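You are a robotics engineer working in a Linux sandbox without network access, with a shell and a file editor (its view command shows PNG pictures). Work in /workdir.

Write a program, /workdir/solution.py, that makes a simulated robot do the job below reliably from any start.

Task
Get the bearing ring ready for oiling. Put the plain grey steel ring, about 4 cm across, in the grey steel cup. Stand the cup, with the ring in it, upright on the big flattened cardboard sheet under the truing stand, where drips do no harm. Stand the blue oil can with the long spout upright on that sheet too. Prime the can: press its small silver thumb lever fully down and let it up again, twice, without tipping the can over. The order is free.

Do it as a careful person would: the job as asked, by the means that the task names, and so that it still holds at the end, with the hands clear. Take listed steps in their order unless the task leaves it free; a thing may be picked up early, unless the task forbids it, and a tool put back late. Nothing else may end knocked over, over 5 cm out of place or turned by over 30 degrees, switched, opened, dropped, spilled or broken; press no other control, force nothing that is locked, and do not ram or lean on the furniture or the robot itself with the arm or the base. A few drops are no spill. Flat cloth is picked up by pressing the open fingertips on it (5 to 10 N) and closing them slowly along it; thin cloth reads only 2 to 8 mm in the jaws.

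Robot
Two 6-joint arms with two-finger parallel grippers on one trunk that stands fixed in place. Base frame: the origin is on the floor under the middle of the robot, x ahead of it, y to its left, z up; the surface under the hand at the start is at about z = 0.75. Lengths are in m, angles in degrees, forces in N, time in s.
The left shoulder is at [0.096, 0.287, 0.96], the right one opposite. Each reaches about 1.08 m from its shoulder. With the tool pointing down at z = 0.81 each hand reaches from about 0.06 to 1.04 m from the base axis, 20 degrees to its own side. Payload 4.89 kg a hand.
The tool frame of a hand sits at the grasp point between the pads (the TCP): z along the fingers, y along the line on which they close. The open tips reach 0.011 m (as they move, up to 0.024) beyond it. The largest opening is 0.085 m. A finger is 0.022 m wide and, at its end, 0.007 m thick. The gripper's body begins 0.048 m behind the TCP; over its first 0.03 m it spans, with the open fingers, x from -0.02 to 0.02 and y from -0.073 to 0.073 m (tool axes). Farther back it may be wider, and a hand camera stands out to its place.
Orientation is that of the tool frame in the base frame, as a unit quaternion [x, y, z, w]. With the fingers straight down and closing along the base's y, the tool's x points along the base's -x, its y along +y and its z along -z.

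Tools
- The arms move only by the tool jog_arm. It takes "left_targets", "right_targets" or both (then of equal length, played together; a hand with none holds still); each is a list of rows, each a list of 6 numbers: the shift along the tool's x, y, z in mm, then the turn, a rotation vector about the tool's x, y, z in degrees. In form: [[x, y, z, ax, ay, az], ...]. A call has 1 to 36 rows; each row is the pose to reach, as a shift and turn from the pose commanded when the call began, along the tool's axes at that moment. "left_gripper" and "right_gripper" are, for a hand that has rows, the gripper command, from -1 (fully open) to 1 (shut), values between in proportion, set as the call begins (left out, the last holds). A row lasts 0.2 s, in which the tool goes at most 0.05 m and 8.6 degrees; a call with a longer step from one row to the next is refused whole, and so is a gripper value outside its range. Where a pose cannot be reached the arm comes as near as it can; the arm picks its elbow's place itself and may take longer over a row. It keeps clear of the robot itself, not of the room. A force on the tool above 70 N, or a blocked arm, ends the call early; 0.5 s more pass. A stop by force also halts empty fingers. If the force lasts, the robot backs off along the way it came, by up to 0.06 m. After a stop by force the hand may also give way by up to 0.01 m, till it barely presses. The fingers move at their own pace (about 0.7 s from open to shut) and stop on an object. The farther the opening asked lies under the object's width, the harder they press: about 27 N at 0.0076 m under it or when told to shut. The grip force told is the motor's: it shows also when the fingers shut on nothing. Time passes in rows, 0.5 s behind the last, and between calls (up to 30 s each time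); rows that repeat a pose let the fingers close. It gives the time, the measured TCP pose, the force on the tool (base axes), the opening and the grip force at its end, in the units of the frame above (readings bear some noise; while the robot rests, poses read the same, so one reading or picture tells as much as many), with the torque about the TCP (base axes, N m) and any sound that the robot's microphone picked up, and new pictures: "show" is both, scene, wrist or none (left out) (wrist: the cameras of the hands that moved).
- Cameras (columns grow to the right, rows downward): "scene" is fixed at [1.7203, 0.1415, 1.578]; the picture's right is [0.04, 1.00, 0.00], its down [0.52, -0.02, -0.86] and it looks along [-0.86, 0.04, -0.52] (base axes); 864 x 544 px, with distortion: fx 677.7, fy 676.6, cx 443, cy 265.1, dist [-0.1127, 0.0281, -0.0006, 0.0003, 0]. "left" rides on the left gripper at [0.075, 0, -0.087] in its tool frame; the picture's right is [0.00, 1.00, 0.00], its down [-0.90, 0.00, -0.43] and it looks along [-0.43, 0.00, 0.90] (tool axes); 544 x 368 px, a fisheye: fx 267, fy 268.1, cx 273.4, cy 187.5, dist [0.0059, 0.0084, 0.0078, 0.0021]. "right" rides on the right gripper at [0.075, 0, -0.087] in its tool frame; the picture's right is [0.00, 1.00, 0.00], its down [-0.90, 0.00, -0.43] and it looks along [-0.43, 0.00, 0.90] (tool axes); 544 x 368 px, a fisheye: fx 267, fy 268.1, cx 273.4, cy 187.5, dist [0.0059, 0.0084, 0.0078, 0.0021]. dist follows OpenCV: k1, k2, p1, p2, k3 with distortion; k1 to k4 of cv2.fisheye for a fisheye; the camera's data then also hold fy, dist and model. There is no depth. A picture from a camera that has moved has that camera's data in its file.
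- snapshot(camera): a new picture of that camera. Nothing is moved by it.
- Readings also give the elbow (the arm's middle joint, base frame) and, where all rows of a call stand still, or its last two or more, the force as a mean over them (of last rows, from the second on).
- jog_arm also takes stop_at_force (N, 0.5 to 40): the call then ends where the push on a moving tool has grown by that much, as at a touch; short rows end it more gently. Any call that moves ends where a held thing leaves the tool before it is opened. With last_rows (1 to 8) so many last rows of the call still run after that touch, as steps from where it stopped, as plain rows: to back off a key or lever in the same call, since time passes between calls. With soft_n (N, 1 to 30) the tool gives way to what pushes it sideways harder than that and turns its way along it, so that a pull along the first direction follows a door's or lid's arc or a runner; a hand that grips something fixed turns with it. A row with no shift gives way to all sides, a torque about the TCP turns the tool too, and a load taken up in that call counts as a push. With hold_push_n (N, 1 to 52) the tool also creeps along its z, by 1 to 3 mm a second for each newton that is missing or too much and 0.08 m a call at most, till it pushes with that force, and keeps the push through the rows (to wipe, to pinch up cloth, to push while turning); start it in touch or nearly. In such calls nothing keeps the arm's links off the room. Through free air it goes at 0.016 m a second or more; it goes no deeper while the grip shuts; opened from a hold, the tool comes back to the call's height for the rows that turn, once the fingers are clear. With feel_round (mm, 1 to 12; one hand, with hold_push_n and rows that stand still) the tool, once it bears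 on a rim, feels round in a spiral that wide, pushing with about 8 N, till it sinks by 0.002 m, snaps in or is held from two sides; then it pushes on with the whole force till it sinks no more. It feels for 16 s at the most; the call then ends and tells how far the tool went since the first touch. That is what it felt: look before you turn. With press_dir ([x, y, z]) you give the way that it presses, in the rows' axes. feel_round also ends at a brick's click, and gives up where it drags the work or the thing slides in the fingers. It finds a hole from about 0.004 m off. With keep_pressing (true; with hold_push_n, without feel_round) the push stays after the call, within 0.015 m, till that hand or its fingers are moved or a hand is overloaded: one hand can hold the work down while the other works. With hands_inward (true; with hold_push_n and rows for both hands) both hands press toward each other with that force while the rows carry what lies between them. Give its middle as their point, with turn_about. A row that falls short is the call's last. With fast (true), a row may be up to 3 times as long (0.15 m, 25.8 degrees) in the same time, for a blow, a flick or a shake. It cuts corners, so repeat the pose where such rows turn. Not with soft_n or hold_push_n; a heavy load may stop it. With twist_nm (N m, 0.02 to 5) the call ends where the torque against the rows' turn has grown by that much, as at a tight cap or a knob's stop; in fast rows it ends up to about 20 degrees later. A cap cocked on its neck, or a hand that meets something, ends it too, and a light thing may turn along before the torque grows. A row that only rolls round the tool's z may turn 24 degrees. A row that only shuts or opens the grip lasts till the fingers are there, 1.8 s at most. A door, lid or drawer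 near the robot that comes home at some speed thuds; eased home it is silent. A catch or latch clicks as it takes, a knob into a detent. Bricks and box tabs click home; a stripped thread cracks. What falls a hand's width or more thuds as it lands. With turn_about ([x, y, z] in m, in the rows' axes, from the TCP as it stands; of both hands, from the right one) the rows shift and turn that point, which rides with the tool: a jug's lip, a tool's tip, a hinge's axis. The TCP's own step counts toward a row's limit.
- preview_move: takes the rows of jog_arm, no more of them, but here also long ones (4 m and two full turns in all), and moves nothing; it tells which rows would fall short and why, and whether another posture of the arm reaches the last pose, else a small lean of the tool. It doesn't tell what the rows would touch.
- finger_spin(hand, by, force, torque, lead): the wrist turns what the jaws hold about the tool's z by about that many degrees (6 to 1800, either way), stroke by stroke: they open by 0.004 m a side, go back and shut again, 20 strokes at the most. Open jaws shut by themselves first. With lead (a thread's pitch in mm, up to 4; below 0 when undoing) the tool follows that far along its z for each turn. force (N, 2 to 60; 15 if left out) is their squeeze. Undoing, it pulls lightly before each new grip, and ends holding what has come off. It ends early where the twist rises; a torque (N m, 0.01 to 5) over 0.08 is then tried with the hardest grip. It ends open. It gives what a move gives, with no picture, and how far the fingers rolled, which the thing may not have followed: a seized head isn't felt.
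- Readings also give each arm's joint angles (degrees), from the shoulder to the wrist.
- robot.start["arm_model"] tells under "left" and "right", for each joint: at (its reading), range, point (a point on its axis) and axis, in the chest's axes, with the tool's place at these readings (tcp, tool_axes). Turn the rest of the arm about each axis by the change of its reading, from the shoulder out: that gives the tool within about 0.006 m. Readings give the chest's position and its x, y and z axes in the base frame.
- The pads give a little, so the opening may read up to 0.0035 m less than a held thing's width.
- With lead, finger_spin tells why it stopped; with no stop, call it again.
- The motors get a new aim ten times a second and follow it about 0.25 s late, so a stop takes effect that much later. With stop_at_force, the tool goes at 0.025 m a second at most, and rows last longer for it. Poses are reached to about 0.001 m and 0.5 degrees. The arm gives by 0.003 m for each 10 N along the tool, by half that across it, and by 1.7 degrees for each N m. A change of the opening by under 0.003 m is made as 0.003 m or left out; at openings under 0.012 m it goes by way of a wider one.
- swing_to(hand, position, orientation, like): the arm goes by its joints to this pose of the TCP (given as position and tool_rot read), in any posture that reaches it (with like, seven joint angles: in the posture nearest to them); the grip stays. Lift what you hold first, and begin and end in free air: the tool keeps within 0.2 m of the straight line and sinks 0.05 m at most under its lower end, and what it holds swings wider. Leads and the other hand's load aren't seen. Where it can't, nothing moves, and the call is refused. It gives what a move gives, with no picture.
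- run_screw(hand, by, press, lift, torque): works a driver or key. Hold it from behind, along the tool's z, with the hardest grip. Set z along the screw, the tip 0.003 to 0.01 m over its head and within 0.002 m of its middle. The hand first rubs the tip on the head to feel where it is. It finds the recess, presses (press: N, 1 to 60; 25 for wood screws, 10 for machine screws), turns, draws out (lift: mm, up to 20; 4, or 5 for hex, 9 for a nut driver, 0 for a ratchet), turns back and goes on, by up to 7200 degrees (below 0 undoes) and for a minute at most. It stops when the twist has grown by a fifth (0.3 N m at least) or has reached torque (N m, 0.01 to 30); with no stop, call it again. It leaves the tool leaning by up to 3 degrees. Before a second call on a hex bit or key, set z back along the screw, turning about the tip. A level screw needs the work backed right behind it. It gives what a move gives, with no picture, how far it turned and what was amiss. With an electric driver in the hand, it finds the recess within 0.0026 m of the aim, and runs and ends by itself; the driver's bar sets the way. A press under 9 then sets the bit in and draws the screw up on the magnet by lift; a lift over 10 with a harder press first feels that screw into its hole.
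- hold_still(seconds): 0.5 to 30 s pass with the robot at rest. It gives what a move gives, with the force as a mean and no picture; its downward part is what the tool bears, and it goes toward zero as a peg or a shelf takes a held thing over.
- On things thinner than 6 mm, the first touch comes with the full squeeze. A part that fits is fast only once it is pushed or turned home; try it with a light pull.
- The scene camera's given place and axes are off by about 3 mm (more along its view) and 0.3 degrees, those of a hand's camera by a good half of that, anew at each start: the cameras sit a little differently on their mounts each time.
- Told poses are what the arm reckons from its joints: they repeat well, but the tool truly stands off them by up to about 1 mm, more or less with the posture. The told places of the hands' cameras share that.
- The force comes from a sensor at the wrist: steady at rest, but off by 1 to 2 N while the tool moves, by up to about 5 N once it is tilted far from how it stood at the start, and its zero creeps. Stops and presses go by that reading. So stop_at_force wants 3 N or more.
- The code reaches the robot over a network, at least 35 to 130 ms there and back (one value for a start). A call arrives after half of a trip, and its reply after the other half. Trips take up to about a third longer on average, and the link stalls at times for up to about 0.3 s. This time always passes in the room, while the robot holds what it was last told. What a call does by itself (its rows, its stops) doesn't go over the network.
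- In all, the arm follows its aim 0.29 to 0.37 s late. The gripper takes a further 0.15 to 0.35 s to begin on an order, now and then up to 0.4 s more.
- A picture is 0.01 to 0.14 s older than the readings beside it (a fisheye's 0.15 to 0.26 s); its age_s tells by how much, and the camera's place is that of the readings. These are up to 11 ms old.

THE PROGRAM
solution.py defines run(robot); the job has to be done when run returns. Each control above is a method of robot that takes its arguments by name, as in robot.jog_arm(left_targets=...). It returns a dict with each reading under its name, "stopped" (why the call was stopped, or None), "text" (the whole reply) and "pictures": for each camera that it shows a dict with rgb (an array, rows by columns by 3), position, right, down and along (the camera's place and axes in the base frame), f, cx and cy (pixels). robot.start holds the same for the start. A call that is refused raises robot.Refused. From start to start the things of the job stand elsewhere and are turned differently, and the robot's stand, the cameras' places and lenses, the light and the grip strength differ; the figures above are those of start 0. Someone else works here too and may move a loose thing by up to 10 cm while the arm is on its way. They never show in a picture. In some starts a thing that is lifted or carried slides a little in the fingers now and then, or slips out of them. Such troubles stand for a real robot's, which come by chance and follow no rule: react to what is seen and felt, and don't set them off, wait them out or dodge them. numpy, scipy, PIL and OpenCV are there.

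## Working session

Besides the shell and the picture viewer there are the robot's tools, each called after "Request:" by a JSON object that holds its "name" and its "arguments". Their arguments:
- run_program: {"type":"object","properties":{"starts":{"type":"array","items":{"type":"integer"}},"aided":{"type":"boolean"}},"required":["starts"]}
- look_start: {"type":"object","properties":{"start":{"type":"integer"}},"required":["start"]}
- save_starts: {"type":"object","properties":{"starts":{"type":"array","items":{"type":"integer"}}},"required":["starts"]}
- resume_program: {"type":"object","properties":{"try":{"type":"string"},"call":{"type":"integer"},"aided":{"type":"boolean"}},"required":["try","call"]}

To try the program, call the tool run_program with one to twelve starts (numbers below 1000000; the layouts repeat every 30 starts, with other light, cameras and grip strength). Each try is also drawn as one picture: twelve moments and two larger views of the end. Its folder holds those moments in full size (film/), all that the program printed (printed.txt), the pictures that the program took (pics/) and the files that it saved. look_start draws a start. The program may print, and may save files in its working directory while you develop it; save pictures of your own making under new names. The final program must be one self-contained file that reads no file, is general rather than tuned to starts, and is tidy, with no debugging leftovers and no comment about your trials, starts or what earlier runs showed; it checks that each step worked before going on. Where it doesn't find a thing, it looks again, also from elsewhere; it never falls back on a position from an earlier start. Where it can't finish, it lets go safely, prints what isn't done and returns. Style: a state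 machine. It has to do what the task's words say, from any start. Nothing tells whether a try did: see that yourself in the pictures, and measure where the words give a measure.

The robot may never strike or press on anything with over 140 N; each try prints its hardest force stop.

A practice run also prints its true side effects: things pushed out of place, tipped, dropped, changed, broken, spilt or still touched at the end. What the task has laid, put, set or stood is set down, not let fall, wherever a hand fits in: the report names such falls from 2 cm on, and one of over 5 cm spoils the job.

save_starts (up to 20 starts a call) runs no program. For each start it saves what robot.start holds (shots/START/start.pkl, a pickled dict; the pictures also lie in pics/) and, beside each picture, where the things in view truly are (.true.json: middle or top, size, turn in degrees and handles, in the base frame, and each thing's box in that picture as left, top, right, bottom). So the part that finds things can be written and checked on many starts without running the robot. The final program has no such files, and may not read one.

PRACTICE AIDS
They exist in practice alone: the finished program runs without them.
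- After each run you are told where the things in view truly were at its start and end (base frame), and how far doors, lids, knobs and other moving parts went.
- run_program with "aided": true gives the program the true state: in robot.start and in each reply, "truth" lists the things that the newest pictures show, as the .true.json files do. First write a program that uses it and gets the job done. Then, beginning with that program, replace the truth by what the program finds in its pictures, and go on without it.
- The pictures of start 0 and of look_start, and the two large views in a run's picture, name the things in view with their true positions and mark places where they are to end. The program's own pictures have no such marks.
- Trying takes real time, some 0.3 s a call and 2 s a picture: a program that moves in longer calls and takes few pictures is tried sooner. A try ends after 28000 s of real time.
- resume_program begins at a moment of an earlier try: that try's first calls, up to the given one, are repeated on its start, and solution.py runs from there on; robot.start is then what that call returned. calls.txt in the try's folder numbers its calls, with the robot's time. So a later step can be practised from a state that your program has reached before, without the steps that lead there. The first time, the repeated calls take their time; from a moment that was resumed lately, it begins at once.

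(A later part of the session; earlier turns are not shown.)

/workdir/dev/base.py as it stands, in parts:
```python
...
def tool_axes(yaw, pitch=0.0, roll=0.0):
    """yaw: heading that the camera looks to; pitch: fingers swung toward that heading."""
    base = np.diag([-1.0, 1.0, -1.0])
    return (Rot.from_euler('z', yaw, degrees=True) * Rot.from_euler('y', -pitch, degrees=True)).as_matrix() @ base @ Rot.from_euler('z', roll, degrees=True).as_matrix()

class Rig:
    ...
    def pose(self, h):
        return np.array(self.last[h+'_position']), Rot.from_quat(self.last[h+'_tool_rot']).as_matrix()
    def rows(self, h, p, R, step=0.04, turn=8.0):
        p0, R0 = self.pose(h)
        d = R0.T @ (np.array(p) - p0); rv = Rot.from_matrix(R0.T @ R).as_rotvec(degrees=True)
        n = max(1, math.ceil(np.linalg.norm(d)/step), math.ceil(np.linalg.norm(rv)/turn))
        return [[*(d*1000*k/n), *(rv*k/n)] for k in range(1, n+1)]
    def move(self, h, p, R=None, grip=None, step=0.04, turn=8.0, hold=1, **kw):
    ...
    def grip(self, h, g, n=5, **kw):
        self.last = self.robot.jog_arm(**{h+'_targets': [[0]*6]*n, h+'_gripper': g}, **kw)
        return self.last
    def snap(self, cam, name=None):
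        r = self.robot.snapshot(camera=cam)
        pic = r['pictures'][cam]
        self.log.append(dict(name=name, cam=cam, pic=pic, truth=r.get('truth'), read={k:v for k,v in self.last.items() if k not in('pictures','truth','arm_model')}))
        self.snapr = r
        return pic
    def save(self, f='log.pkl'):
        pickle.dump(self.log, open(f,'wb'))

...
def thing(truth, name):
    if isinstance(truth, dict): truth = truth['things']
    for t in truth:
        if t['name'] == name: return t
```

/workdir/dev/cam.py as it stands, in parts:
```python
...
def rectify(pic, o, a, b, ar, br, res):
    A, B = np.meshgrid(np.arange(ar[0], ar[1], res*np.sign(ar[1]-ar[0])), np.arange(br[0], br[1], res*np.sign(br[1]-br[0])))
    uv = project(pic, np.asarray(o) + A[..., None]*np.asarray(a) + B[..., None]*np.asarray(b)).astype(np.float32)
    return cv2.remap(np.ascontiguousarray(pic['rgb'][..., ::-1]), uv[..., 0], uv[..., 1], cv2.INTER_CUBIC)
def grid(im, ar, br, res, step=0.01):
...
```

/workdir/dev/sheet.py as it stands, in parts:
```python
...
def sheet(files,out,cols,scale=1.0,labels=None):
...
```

Request:
{"name": "run_program", "arguments": {"starts": [0], "aided": true}}

```text
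start 0: the program crashed; ended at 38 s after 35 calls; force stops 1, the hardest at 78 N; side effects: oil can lever was pressed out of turn; oil can lever is still touched; picture: runs/005_start0/film.png
truly, at the start (base frame, m): bearing ring middle [0.369, 0.136, 0.753], turned -54.0 degrees; steel soaking cup middle [0.506, 0.212, 0.78], turned 117.0 degrees; flattened carton middle [0.934, 0.377, 0.752], turned -90.0 degrees; oil can middle [0.469, 0.022, 0.837], turned -25.0 degrees; oil can thumb lever middle [0.414, 0.047, 0.873], turned to -0.0 degrees (shut 0.0, open 22.0); right feeler screw middle [0.853, 0.375, 1.021], turned to -0.0 degrees (shut 2160.0, open -1440.0); left feeler screw middle [0.858, 0.469, 1.026], turned to 0.0 degrees (shut 2160.0, open -1440.0); spoke nipple middle [0.876, 0.413, 1.185], turned to -270.0 degrees (shut 720.0, open -900.0); spoke nipple middle [0.9, 0.413, 1.221], turned to -60.0 degrees (shut 720.0, open -900.0); gauge arm middle [0.928, 0.431, 0.917], turned to 0.5 degrees (shut 0.0, open 32.0); purple hanger packet middle [0.797, 0.501, 0.758], turned -174.0 degrees; spoke nipple middle [0.931, 0.406, 1.251], turned to -360.0 degrees (shut 720.0, open -900.0); thick cardboard core middle [0.699, -0.11, 0.787], turned -90.0 degrees; spoke nipple middle [0.603, -0.302, 0.807], turned to 0.0 degrees (shut 720.0, open -900.0)
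truly, at the end (base frame, m): bearing ring middle [0.369, 0.136, 0.753], turned -54.0 degrees; steel soaking cup middle [0.506, 0.212, 0.78], turned 117.0 degrees; flattened carton middle [0.934, 0.377, 0.752], turned -90.0 degrees; oil can middle [0.47, 0.021, 0.837], turned -25.0 degrees; oil can thumb lever middle [0.414, 0.048, 0.864], turned to 13.8 degrees (shut 0.0, open 22.0); thick cardboard core middle [0.699, -0.11, 0.787], turned -90.0 degrees; right feeler screw middle [0.853, 0.375, 1.021], turned to -0.0 degrees (shut 2160.0, open -1440.0)
truly, parts that move: oil can thumb lever turns from 0 (shut) to 22 (open) degrees: -0 at the start, -0 to 22 on the way, 13.8 at the end; right feeler screw turns from 2160 (shut) to -1440 (open) degrees: -0 at the start, -0 to -0 on the way, -0 at the end; left feeler screw turns from 2160 (shut) to -1440 (open) degrees: 0 at the start, 0 to 0 on the way, 0 at the end; spoke nipple turns from 720 (shut) to -900 (open) degrees: -270 at the start, -270 to -270 on the way, -270 at the end; spoke nipple turns from 720 (shut) to -900 (open) degrees: -60 at the start, -60 to -60 on the way, -60 at the end; gauge arm turns from 0 (shut) to 32 (open) degrees: 0.5 at the start, 0.5 to 0.5 on the way, 0.5 at the end; spoke nipple turns from 720 (shut) to -900 (open) degrees: -360 at the start, -360 to -360 on the way, -360 at the end; spoke nipple turns from 720 (shut) to -900 (open) degrees: 0 at the start, 0 to 0 on the way, 0 at the end
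move right [ 0.5  -0.2   0.76] err [0.0003 0.0002 0.0138] stopped in row 11 (right hand): the force on the tool changed by as much as was asked; the commanded pose now lies on the row's line, as far along as the tool got
table [0.5003, -0.1998, 0.7738] [0.1, 0.3, 0.7] 0.0 stopped in row 11 (right hand): the force on the tool changed by as much as was asked; the commanded pose now lies on the row's line, as far along as the tool got
-2 [0.4021, 0.0528, 0.9048] Fu -0.5 Fz 0.6 [0.469, 0.022, 0.837] 0 -0.0 [[0.402, 0.053, 0.879]]
2 [0.4013, 0.0536, 0.9028] Fu -0.2 Fz 3.1 [0.469, 0.022, 0.837] 0 -0.0 [[0.402, 0.053, 0.879]]
move right [0.401 0.054 0.898] err [-0.0002  0.0003  0.003 ] None
5 [0.4004, 0.054, 0.901] Fu -1.4 Fz 11.3 [0.469, 0.022, 0.837] 0 1.8 [[0.402, 0.053, 0.877]]
8 [0.3993, 0.0545, 0.897] Fu -4.6 Fz 15.5 [0.469, 0.022, 0.837] 0 7.2 [[0.401, 0.054, 0.873]]
11 [0.3985, 0.0549, 0.8934] Fu -7.3 Fz 18.9 [0.469, 0.022, 0.837] 0 12.1 [[0.4, 0.054, 0.868]]
14 [0.3978, 0.0553, 0.8898] Fu -9.4 Fz 20.8 [0.469, 0.022, 0.837] 0 16.4 [[0.4, 0.054, 0.864]]
17 [0.399, 0.0551, 0.8876] Fu -13.0 Fz 23.1 [0.47, 0.021, 0.837] 0 19.5 [[0.401, 0.054, 0.861]]
19 [0.3988, 0.055, 0.8857] Fu -12.8 Fz 27.5 [0.47, 0.021, 0.837] 0 22.0 [[0.401, 0.054, 0.859]]
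move right [0.399 0.054 0.882] err [-0.0001  0.0005  0.0036] None
21 [0.3987, 0.055, 0.8856] Fu -14.2 Fz 34.5 [0.47, 0.021, 0.837] 0 22.0 [[0.401, 0.054, 0.859]]
move right [0.399 0.054 0.88 ] err [-0.      0.0004  0.0055] None
23 [0.3988, 0.0549, 0.8855] Fu -16.7 Fz 48.1 [0.47, 0.021, 0.837] 0 22.0 [[0.401, 0.054, 0.859]]
move right [0.399 0.054 0.878] err [0.0001 0.0006 0.0075] None
25 [0.3989, 0.0551, 0.8855] Fu -17.9 Fz 64.2 [0.47, 0.021, 0.837] 0 22.0 [[0.401, 0.054, 0.859]]
move right [0.399 0.054 0.876] err [0.0004 0.0005 0.0153] stopped in row 2 (right hand): the force on the tool passed its limit at 78 N (the readings are from after the stop); the commanded pose is now the measured one
Traceback (most recent call last):
  File "solution.py", line 74, in run
    F = np.array(g.last['right_mean force'])-f0
                 ~~~~~~^^^^^^^^^^^^^^^^^^^^
KeyError: 'right_mean force'
```

```bash
cd /workdir; cat > dev/e3.py <<'E'
def run(robot):
    g = Rig(robot); h='right'
    cup = thing(robot.start['truth'], 'steel soaking cup'); ring = thing(robot.start['truth'], 'bearing ring')
    R = tool_axes(-90, 55)
    g.move('left', [0.50, 0.42, 0.87], R, hold=2); g.snap('left','cupside')
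    R = tool_axes(-90, 65)
    g.move('left', [0.50, 0.40, 1.10], R)
    g.move('left', [0.50, 0.10, 1.10], R)
    R = tool_axes(90)
    g.move(h, [0.5,-0.1,1.0], R, hold=2)
    for w in [85,55,45,35,15,0]:
        g.grip(h, 1-2*w/85, 6); print(w, g.last['right_width']); g.snap('left','grip%d'%w)
    g.move(h, [0.5,-0.1,1.0], tool_axes(0), hold=2);  g.snap('left','side')
    g.move('left', [0.50, 0.40, 1.10], tool_axes(0))
    R = tool_axes(0)
    g.move(h, [0.5,-0.2,0.9], R)
    for w in [85,70,55,45,35,25,15]:
        g.move(h, [0.5,-0.2,0.785], R, grip=1-2*w/85, hold=4)
        g.move(h, [0.5,-0.2,0.755], R, stop_at_force=4, step=0.002); print('table', w, g.last['right_position'], g.last['right_wrist_force'], g.last['right_width'])
    g.move(h, [0.5,-0.2,1.0], R, grip=-1)
    h='left'
    for c,name in [(cup,'cup'),(ring,'ring')]:
        for z in (1.0,0.92,0.86):
            g.move(h, [c['centre'][0]+0.04,c['centre'][1]+(0.0),z+ (0.03 if name=='ring' else 0)], R, hold=2); g.snap(h,name)
        g.move(h, [c['centre'][0]+0.04,c['centre'][1],1.0], R)
    g.save()
E
cat dev/base.py dev/e3.py > solution.py
```

```text
(no output)
```

Request:
{"name": "run_program", "arguments": {"starts": [0], "aided": true}}

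```text
start 0: the program ran to its end; ended at 84 s after 50 calls; force stops 0; side effects: none; picture: runs/006_start0/film.png
truly, at the start (base frame, m): bearing ring middle [0.369, 0.136, 0.753], turned -54.0 degrees; steel soaking cup middle [0.506, 0.212, 0.78], turned 117.0 degrees; flattened carton middle [0.934, 0.377, 0.752], turned -90.0 degrees; oil can middle [0.469, 0.022, 0.837], turned -25.0 degrees; oil can thumb lever middle [0.414, 0.047, 0.873], turned to -0.0 degrees (shut 0.0, open 22.0); right feeler screw middle [0.853, 0.375, 1.021], turned to -0.0 degrees (shut 2160.0, open -1440.0); left feeler screw middle [0.858, 0.469, 1.026], turned to 0.0 degrees (shut 2160.0, open -1440.0); spoke nipple middle [0.876, 0.413, 1.185], turned to -270.0 degrees (shut 720.0, open -900.0); spoke nipple middle [0.9, 0.413, 1.221], turned to -60.0 degrees (shut 720.0, open -900.0); gauge arm middle [0.928, 0.431, 0.917], turned to 0.5 degrees (shut 0.0, open 32.0); purple hanger packet middle [0.797, 0.501, 0.758], turned -174.0 degrees; spoke nipple middle [0.931, 0.406, 1.251], turned to -360.0 degrees (shut 720.0, open -900.0); thick cardboard core middle [0.699, -0.11, 0.787], turned -90.0 degrees; spoke nipple middle [0.603, -0.302, 0.807], turned to 0.0 degrees (shut 720.0, open -900.0)
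truly, at the end (base frame, m): bearing ring middle [0.369, 0.136, 0.753], turned -54.0 degrees; steel soaking cup middle [0.506, 0.212, 0.78], turned 117.0 degrees; flattened carton middle [0.934, 0.377, 0.752], turned -90.0 degrees; oil can middle [0.469, 0.022, 0.837], turned -25.0 degrees; oil can thumb lever middle [0.414, 0.047, 0.873], turned to -0.0 degrees (shut 0.0, open 22.0); spoke nipple middle [0.603, -0.302, 0.807], turned to 0.0 degrees (shut 720.0, open -900.0); spoke nipple middle [0.634, -0.271, 0.809], turned to 0.0 degrees (shut 720.0, open -900.0); spoke nipple middle [0.579, -0.338, 0.812], turned to 0.0 degrees (shut 720.0, open -900.0); spoke nipple middle [0.671, -0.249, 0.805], turned to 0.0 degrees (shut 720.0, open -900.0); spoke nipple middle [0.564, -0.379, 0.812], turned to 0.0 degrees (shut 720.0, open -900.0); thick cardboard core middle [0.699, -0.11, 0.787], turned -90.0 degrees; spare bronze wheel middle [0.752, -0.424, 0.825], turned -78.0 degrees; spare bronze wheel axle middle [0.752, -0.424, 0.825], turned to 0.1 degrees (shut 0.0, open 360.0); wheel hub middle [0.752, -0.424, 0.825], turned to -0.2 degrees (shut 0.0, open 4.0); hub flanges middle [0.752, -0.424, 0.825], turned to -0.2 degrees (shut 0.0, open 4.0); black seat pin middle [0.788, -0.138, 0.76], turned 136.0 degrees
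truly, parts that move: oil can thumb lever turns from 0 (shut) to 22 (open) degrees: -0 at the start, -0 to -0 on the way, -0 at the end; right feeler screw turns from 2160 (shut) to -1440 (open) degrees: -0 at the start, -0 to -0 on the way, -0 at the end; left feeler screw turns from 2160 (shut) to -1440 (open) degrees: 0 at the start, 0 to 0 on the way, 0 at the end; spoke nipple turns from 720 (shut) to -900 (open) degrees: -270 at the start, -270 to -270 on the way, -270 at the end; spoke nipple turns from 720 (shut) to -900 (open) degrees: -60 at the start, -60 to -60 on the way, -60 at the end; gauge arm turns from 0 (shut) to 32 (open) degrees: 0.5 at the start, 0.5 to 0.5 on the way, 0.5 at the end; spoke nipple turns from 720 (shut) to -900 (open) degrees: -360 at the start, -360 to -360 on the way, -360 at the end; spoke nipple turns from 720 (shut) to -900 (open) degrees: 0 at the start, 0 to 0 on the way, 0 at the end
85 0.0853
55 0.0551
45 0.0454
35 0.0353
15 0.0151
0 0.0
move right [ 0.5   -0.2    0.755] err [ 0.     -0.0002  0.0057] stopped in row 15 (right hand): the force on the tool changed by as much as was asked; the commanded pose now lies on the row's line, as far along as the tool got
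table 85 [0.5, -0.2002, 0.7607] [0.4, 0.4, 1.5] 0.0853
move right [ 0.5   -0.2    0.755] err [-0.0001 -0.0001  0.0111] stopped in row 12 (right hand): the force on the tool changed by as much as was asked; the commanded pose now lies on the row's line, as far along as the tool got
table 70 [0.4999, -0.2001, 0.7661] [0.1, 0.4, 0.2] 0.0706
move right [ 0.5   -0.2    0.755] err [0.0002 0.0002 0.0149] stopped in row 10 (right hand): the force on the tool changed by as much as was asked; the commanded pose now lies on the row's line, as far along as the tool got
table 55 [0.5002, -0.1998, 0.7699] [0.4, 0.2, 1.3] 0.0551
move right [ 0.5   -0.2    0.755] err [-0.0002 -0.0003  0.0167] stopped in row 9 (right hand): the force on the tool changed by as much as was asked; the commanded pose now lies on the row's line, as far along as the tool got
table 45 [0.4998, -0.2003, 0.7717] [0.3, 0.6, 1.8] 0.0454
move right [ 0.5   -0.2    0.755] err [-0.0004  0.0002  0.0179] stopped in row 9 (right hand): the force on the tool changed by as much as was asked; the commanded pose now lies on the row's line, as far along as the tool got
table 35 [0.4996, -0.1998, 0.7729] [0.9, 0.0, 1.7] 0.0353
move right [ 0.5   -0.2    0.755] err [ 0.0006 -0.0002  0.0188] stopped in row 8 (right hand): the force on the tool changed by as much as was asked; the commanded pose now lies on the row's line, as far along as the tool got
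table 25 [0.5006, -0.2002, 0.7738] [0.8, 0.0, 0.6] 0.0252
move right [ 0.5   -0.2    0.755] err [-0.0006  0.      0.0192] stopped in row 8 (right hand): the force on the tool changed by as much as was asked; the commanded pose now lies on the row's line, as far along as the tool got
table 15 [0.4994, -0.2, 0.7742] [0.9, 0.6, 1.5] 0.0151
```

```bash
cd /workdir/dev; python3 -c "
from cam import *; from sheet import *
L=pickle.load(open('../runs/006_start0/log.pkl','rb'))
D={l['name']:l for l in L}
ar,br=(-0.1,0.1),(0.15,-0.04)
ims=[grid(rectify(D[n]['pic'],D[n]['read']['right_position'],[1,0,0],[0,0,1],ar,br,0.0004),ar,br,0.0004) for n in ('grip55','grip45','grip35','grip0')]
ims.append(grid(rectify(D['side']['pic'],D['side']['read']['right_position'],[1,0,0],[0,0,1],(-0.13,0.07),br,0.0004),(-0.13,0.07),br,0.0004))
ar,br=(-0.06,0.06),(0.09,-0.024)
ims.append(grid(rectify(D['cupside']['pic'],[0.506,0.212,0.75],[1,0,0],[0,0,1],ar,br,0.00024),ar,br,0.00024))
sheet(ims,'../view/a.png',3)
sheet([l['pic']['rgb'][...,::-1].copy() for l in L[-6:]],'../view/b.png',3)
"
```

```text
(no output)
```

View /workdir/view/a.png

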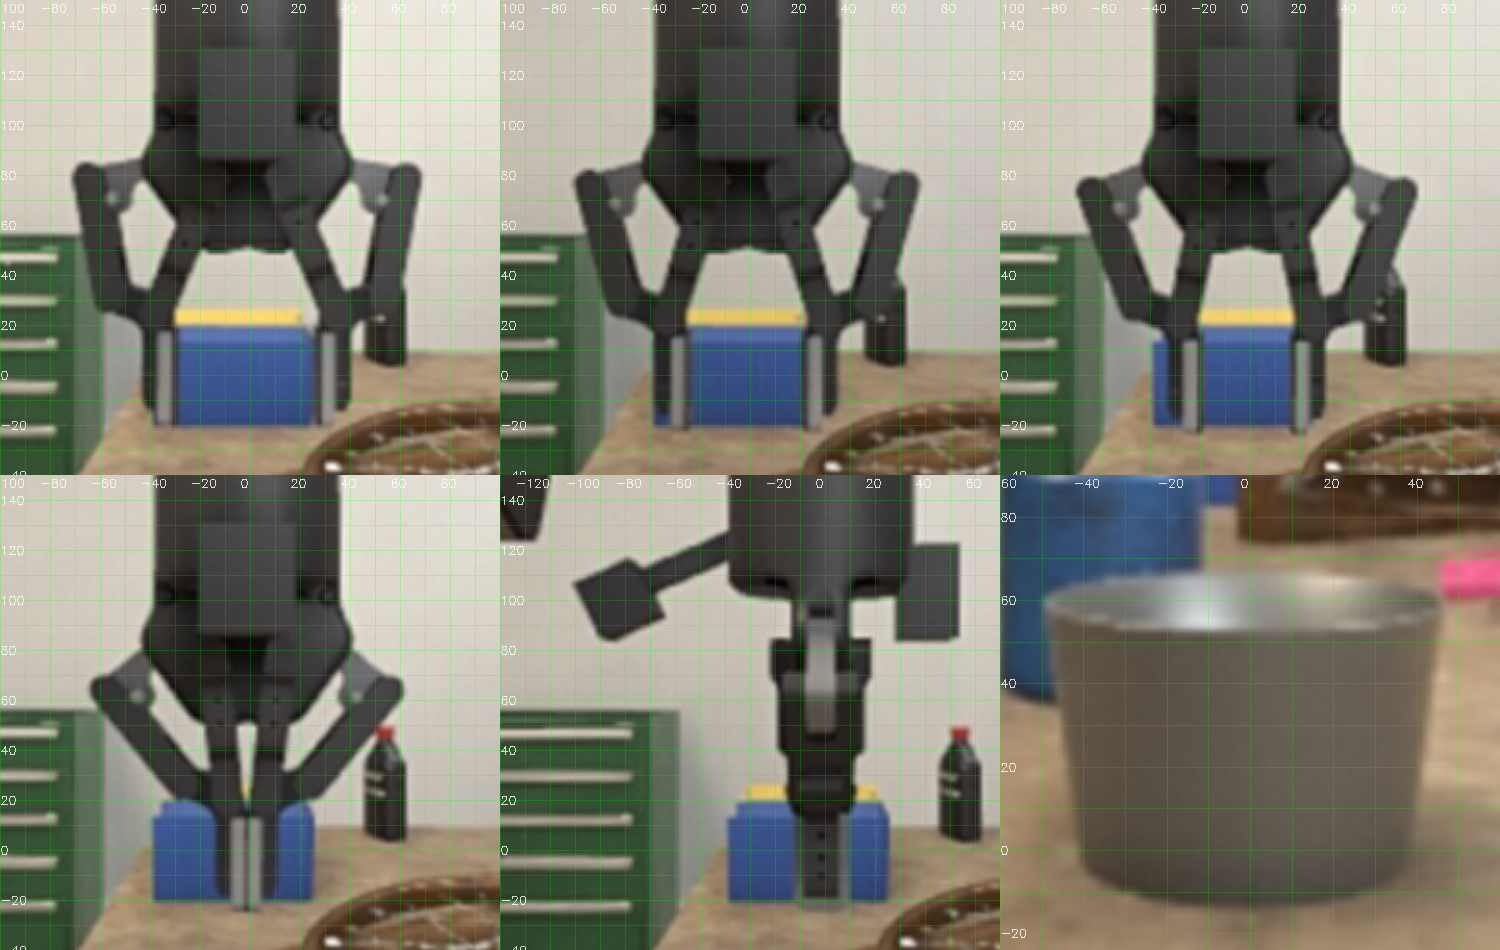

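View /workdir/view/b.png

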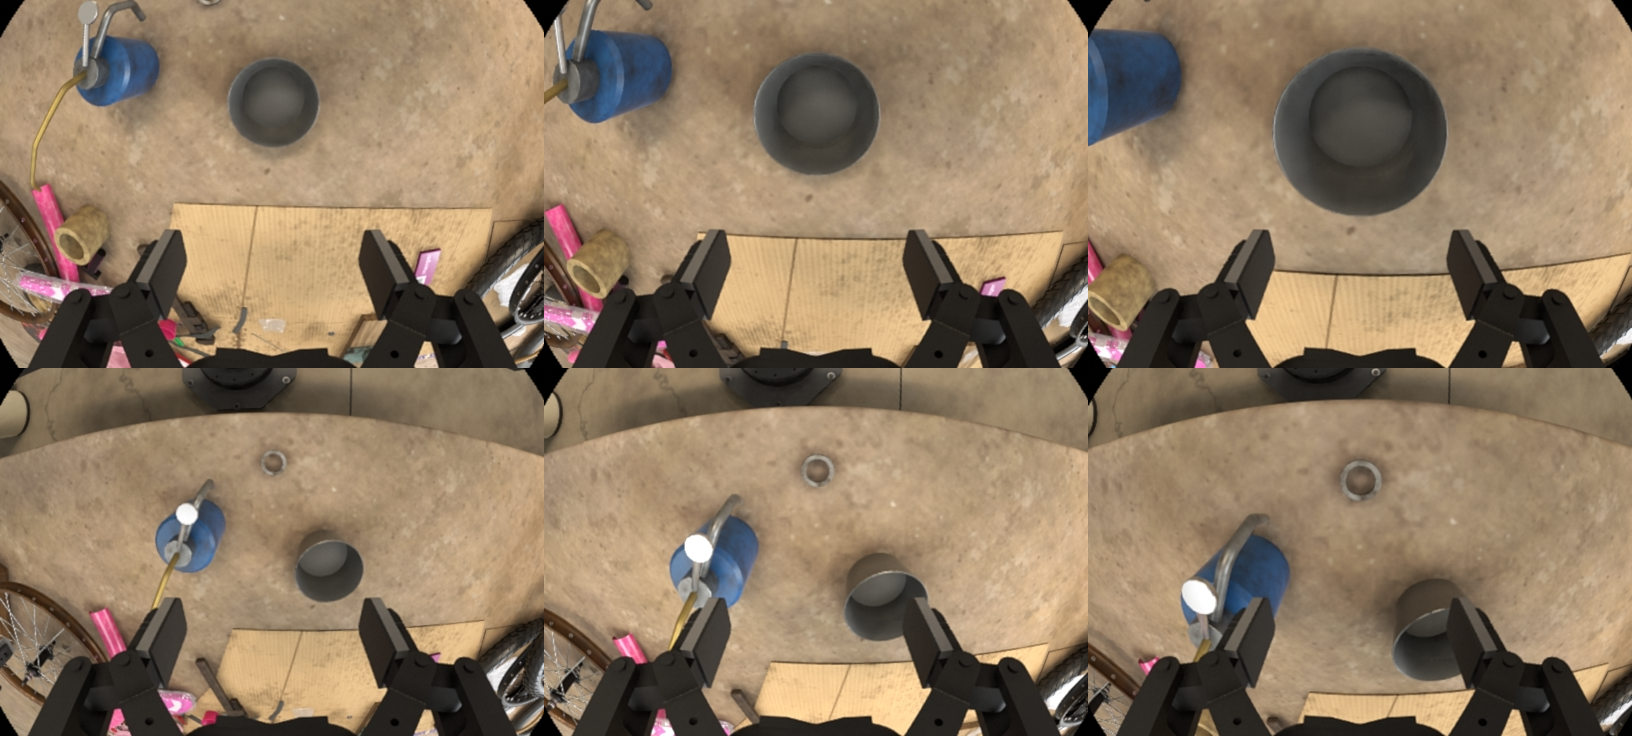

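```bash
cd /workdir; python3 -c "
import pickle,numpy as np
for s in range(0,30,4):
    d=pickle.load(open(f'shots/{s}/start.pkl','rb'))
    for h in ['left','right']:
        p=d['pictures'][h]; print(s,h,p['f'],p['fy'],p['cx'],p['cy'],p['dist'],np.round(p['position']-d[h+'_position'],4),p['along'],p['rgb'].shape, d['chest position'], d['arm_model'][h]['point'][0])
"
cat > dev/e4.py <<'E'
def both(g, pl, Rl, pr, Rr):
    a = g.rows('left', pl, Rl); b = g.rows('right', pr, Rr); n = max(len(a), len(b))
    a = [[v*min(k,n)/n for v in a[-1]] for k in range(1,n+3)]; b = [[v*min(k,n)/n for v in b[-1]] for k in range(1,n+3)]
    g.last = g.robot.jog_arm(left_targets=a, right_targets=b)
    if g.last['stopped']: print(g.last['stopped'])
def run(robot):
    g = Rig(robot); T = {t['name']:t for t in robot.start['truth']}
    def snap(h,n):
        g.snap(h,n); T.update({t['name']:t for t in g.snapr['truth']})
    rng = np.random.default_rng(int(robot.start['left_position'][0]*1e4))
    both(g, [0.45,0.36,1.15], tool_axes(0,20), [0.45,-0.10,1.15], tool_axes(0,20))
    snap('left','far'); snap('right','far')
    both(g, [0.42,0.36,1.15], tool_axes(0,-12), [0.42,-0.10,1.15], tool_axes(0,-12))
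    snap('left','near'); snap('right','near')
    both(g, [0.42,0.36,1.15], tool_axes(0), [0.36,-0.62,1.15], tool_axes(0))
    def look(h, name, xy, z, yaw):
        j = rng.normal(0,0.004,2)
        p = g.pose(h)[0]
        g.move(h, [p[0],p[1],max(p[2],1.0)])
        mid = (yaw + g.yaw)/2; g.yaw = yaw
        g.move(h, [(p[0]+xy[0])/2,(p[1]+xy[1])/2,1.03], tool_axes(mid), hold=0)
        g.move(h, [xy[0]+j[0],xy[1]+j[1],max(z,1.0)], tool_axes(yaw), hold=2)
        snap(h,name+'_hi')
        g.move(h, [xy[0]+j[0],xy[1]+j[1],z], tool_axes(yaw), hold=2)
        snap(h,name)
    g.yaw = 0
    can = T['oil can']; e = np.array([math.cos(math.radians(can['yaw'])), math.sin(math.radians(can['yaw']))]); ax = np.array(can['centre'][:2])-0.016*e
    for n,name,z in [('bearing ring','ring',0.85),('steel soaking cup','cup',0.88)]:
        c = np.array(T[n]['centre'][:2])
        d = min(np.linalg.norm(c-ax-e*u) for u in (-0.06,0,0.06,0.12))
        look('left', name, c, z if d>0.125 else 0.96, float(rng.uniform(-60,60)))
    p = g.pose('left')[0]; g.move('left',[p[0],p[1],1.1])
    both(g, [0.36,0.62,1.15], tool_axes(0), [0.42,-0.2,1.15], tool_axes(0))
    g.yaw = 0
    yaw = can['yaw']
    if yaw < -135: yaw += 360
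    look('right','can',ax,0.95,float(np.clip(yaw+rng.normal(0,4),-130,195)))
    for l in g.log: l['T'] = T; l.pop('truth')
    g.save()
E
cat dev/base.py dev/e4.py > solution.py
```

```text
0 left 267.0 268.1 273.4 187.5 [0.0059 0.0084 0.0078 0.0021] [-0.076  -0.0009  0.0877] [ 4.291e-01  6.000e-04 -9.032e-01] (368, 544, 3) [0.0001, 0.0001, 0.9601] [0.06, 0.42, 0.0]
0 right 267.0 268.1 273.4 187.5 [0.0059 0.0084 0.0078 0.0021] [-0.075   0.001   0.0882] [ 4.298e-01  5.000e-04 -9.029e-01] (368, 544, 3) [0.0001, 0.0001, 0.9601] [0.06, -0.42, 0.0]
4 left 267.0 268.1 273.4 187.5 [0.0059 0.0084 0.0078 0.0021] [-0.0739 -0.0005  0.0879] [ 0.4273 -0.001  -0.9041] (368, 544, 3) [0.0002, -0.0001, 0.9598] [0.06, 0.42, 0.0]
4 right 267.0 268.1 273.4 187.5 [0.0059 0.0084 0.0078 0.0021] [-0.0756  0.0002  0.088 ] [ 4.281e-01 -4.000e-04 -9.037e-01] (368, 544, 3) [0.0002, -0.0001, 0.9598] [0.06, -0.42, 0.0]
8 left 267.0 268.1 273.4 187.5 [0.0059 0.0084 0.0078 0.0021] [-0.0742 -0.0009  0.0876] [ 4.305e-01 -2.000e-04 -9.026e-01] (368, 544, 3) [0.0001, 0.0001, 0.9599] [0.06, 0.42, 0.0]
8 right 267.0 268.1 273.4 187.5 [0.0059 0.0084 0.0078 0.0021] [-0.0758 -0.0001  0.0882] [ 4.304e-01 -3.000e-04 -9.027e-01] (368, 544, 3) [0.0001, 0.0001, 0.9599] [0.06, -0.42, 0.0]
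12 left 267.0 268.1 273.4 187.5 [0.0059 0.0084 0.0078 0.0021] [-0.0758 -0.0006  0.0875] [ 4.298e-01 -3.000e-04 -9.029e-01] (368, 544, 3) [-0.0, 0.0001, 0.9601] [0.06, 0.42, 0.0]
12 right 267.0 268.1 273.4 187.5 [0.0059 0.0084 0.0078 0.0021] [-0.0748  0.0008  0.0882] [ 4.293e-01  3.000e-04 -9.031e-01] (368, 544, 3) [-0.0, 0.0001, 0.9601] [0.06, -0.42, 0.0]
16 left 267.0 268.1 273.4 187.5 [0.0059 0.0084 0.0078 0.0021] [-0.0735  0.0005  0.0879] [ 0.4276 -0.0013 -0.904 ] (368, 544, 3) [0.0001, -0.0002, 0.9598] [0.06, 0.42, 0.0]
16 right 267.0 268.1 273.4 187.5 [0.0059 0.0084 0.0078 0.0021] [-0.0761  0.      0.0883] [ 4.317e-01 -4.000e-04 -9.021e-01] (368, 544, 3) [0.0001, -0.0002, 0.9598] [0.06, -0.42, 0.0]
20 left 267.0 268.1 273.4 187.5 [0.0059 0.0084 0.0078 0.0021] [-0.0743 -0.0003  0.0878] [ 4.286e-01 -3.000e-04 -9.035e-01] (368, 544, 3) [0.0001, -0.0001, 0.9599] [0.06, 0.42, 0.0]
20 right 267.0 268.1 273.4 187.5 [0.0059 0.0084 0.0078 0.0021] [-0.0761  0.0002  0.088 ] [ 0.43    0.0029 -0.9028] (368, 544, 3) [0.0001, -0.0001, 0.9599] [0.06, -0.42, 0.0]
24 left 267.0 268.1 273.4 187.5 [0.0059 0.0084 0.0078 0.0021] [-0.0739  0.0004  0.0876] [ 4.308e-01 -7.000e-04 -9.024e-01] (368, 544, 3) [0.0001, 0.0, 0.96] [0.06, 0.42, 0.0]
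24 right 267.0 268.1 273.4 187.5 [0.0059 0.0084 0.0078 0.0021] [-0.076  -0.0005  0.0876] [ 4.308e-01 -3.000e-04 -9.025e-01] (368, 544, 3) [0.0001, 0.0, 0.96] [0.06, -0.42, 0.0]
28 left 267.0 268.1 273.4 187.5 [0.0059 0.0084 0.0078 0.0021] [-0.0762 -0.0002  0.0879] [ 4.310e-01 -1.000e-04 -9.024e-01] (368, 544, 3) [-0.0001, 0.0002, 0.9599] [0.06, 0.42, 0.0]
28 right 267.0 268.1 273.4 187.5 [0.0059 0.0084 0.0078 0.0021] [-0.0744  0.0007  0.0883] [ 4.308e-01 -1.000e-04 -9.025e-01] (368, 544, 3) [-0.0001, 0.0002, 0.9599] [0.06, -0.42, 0.0]
```

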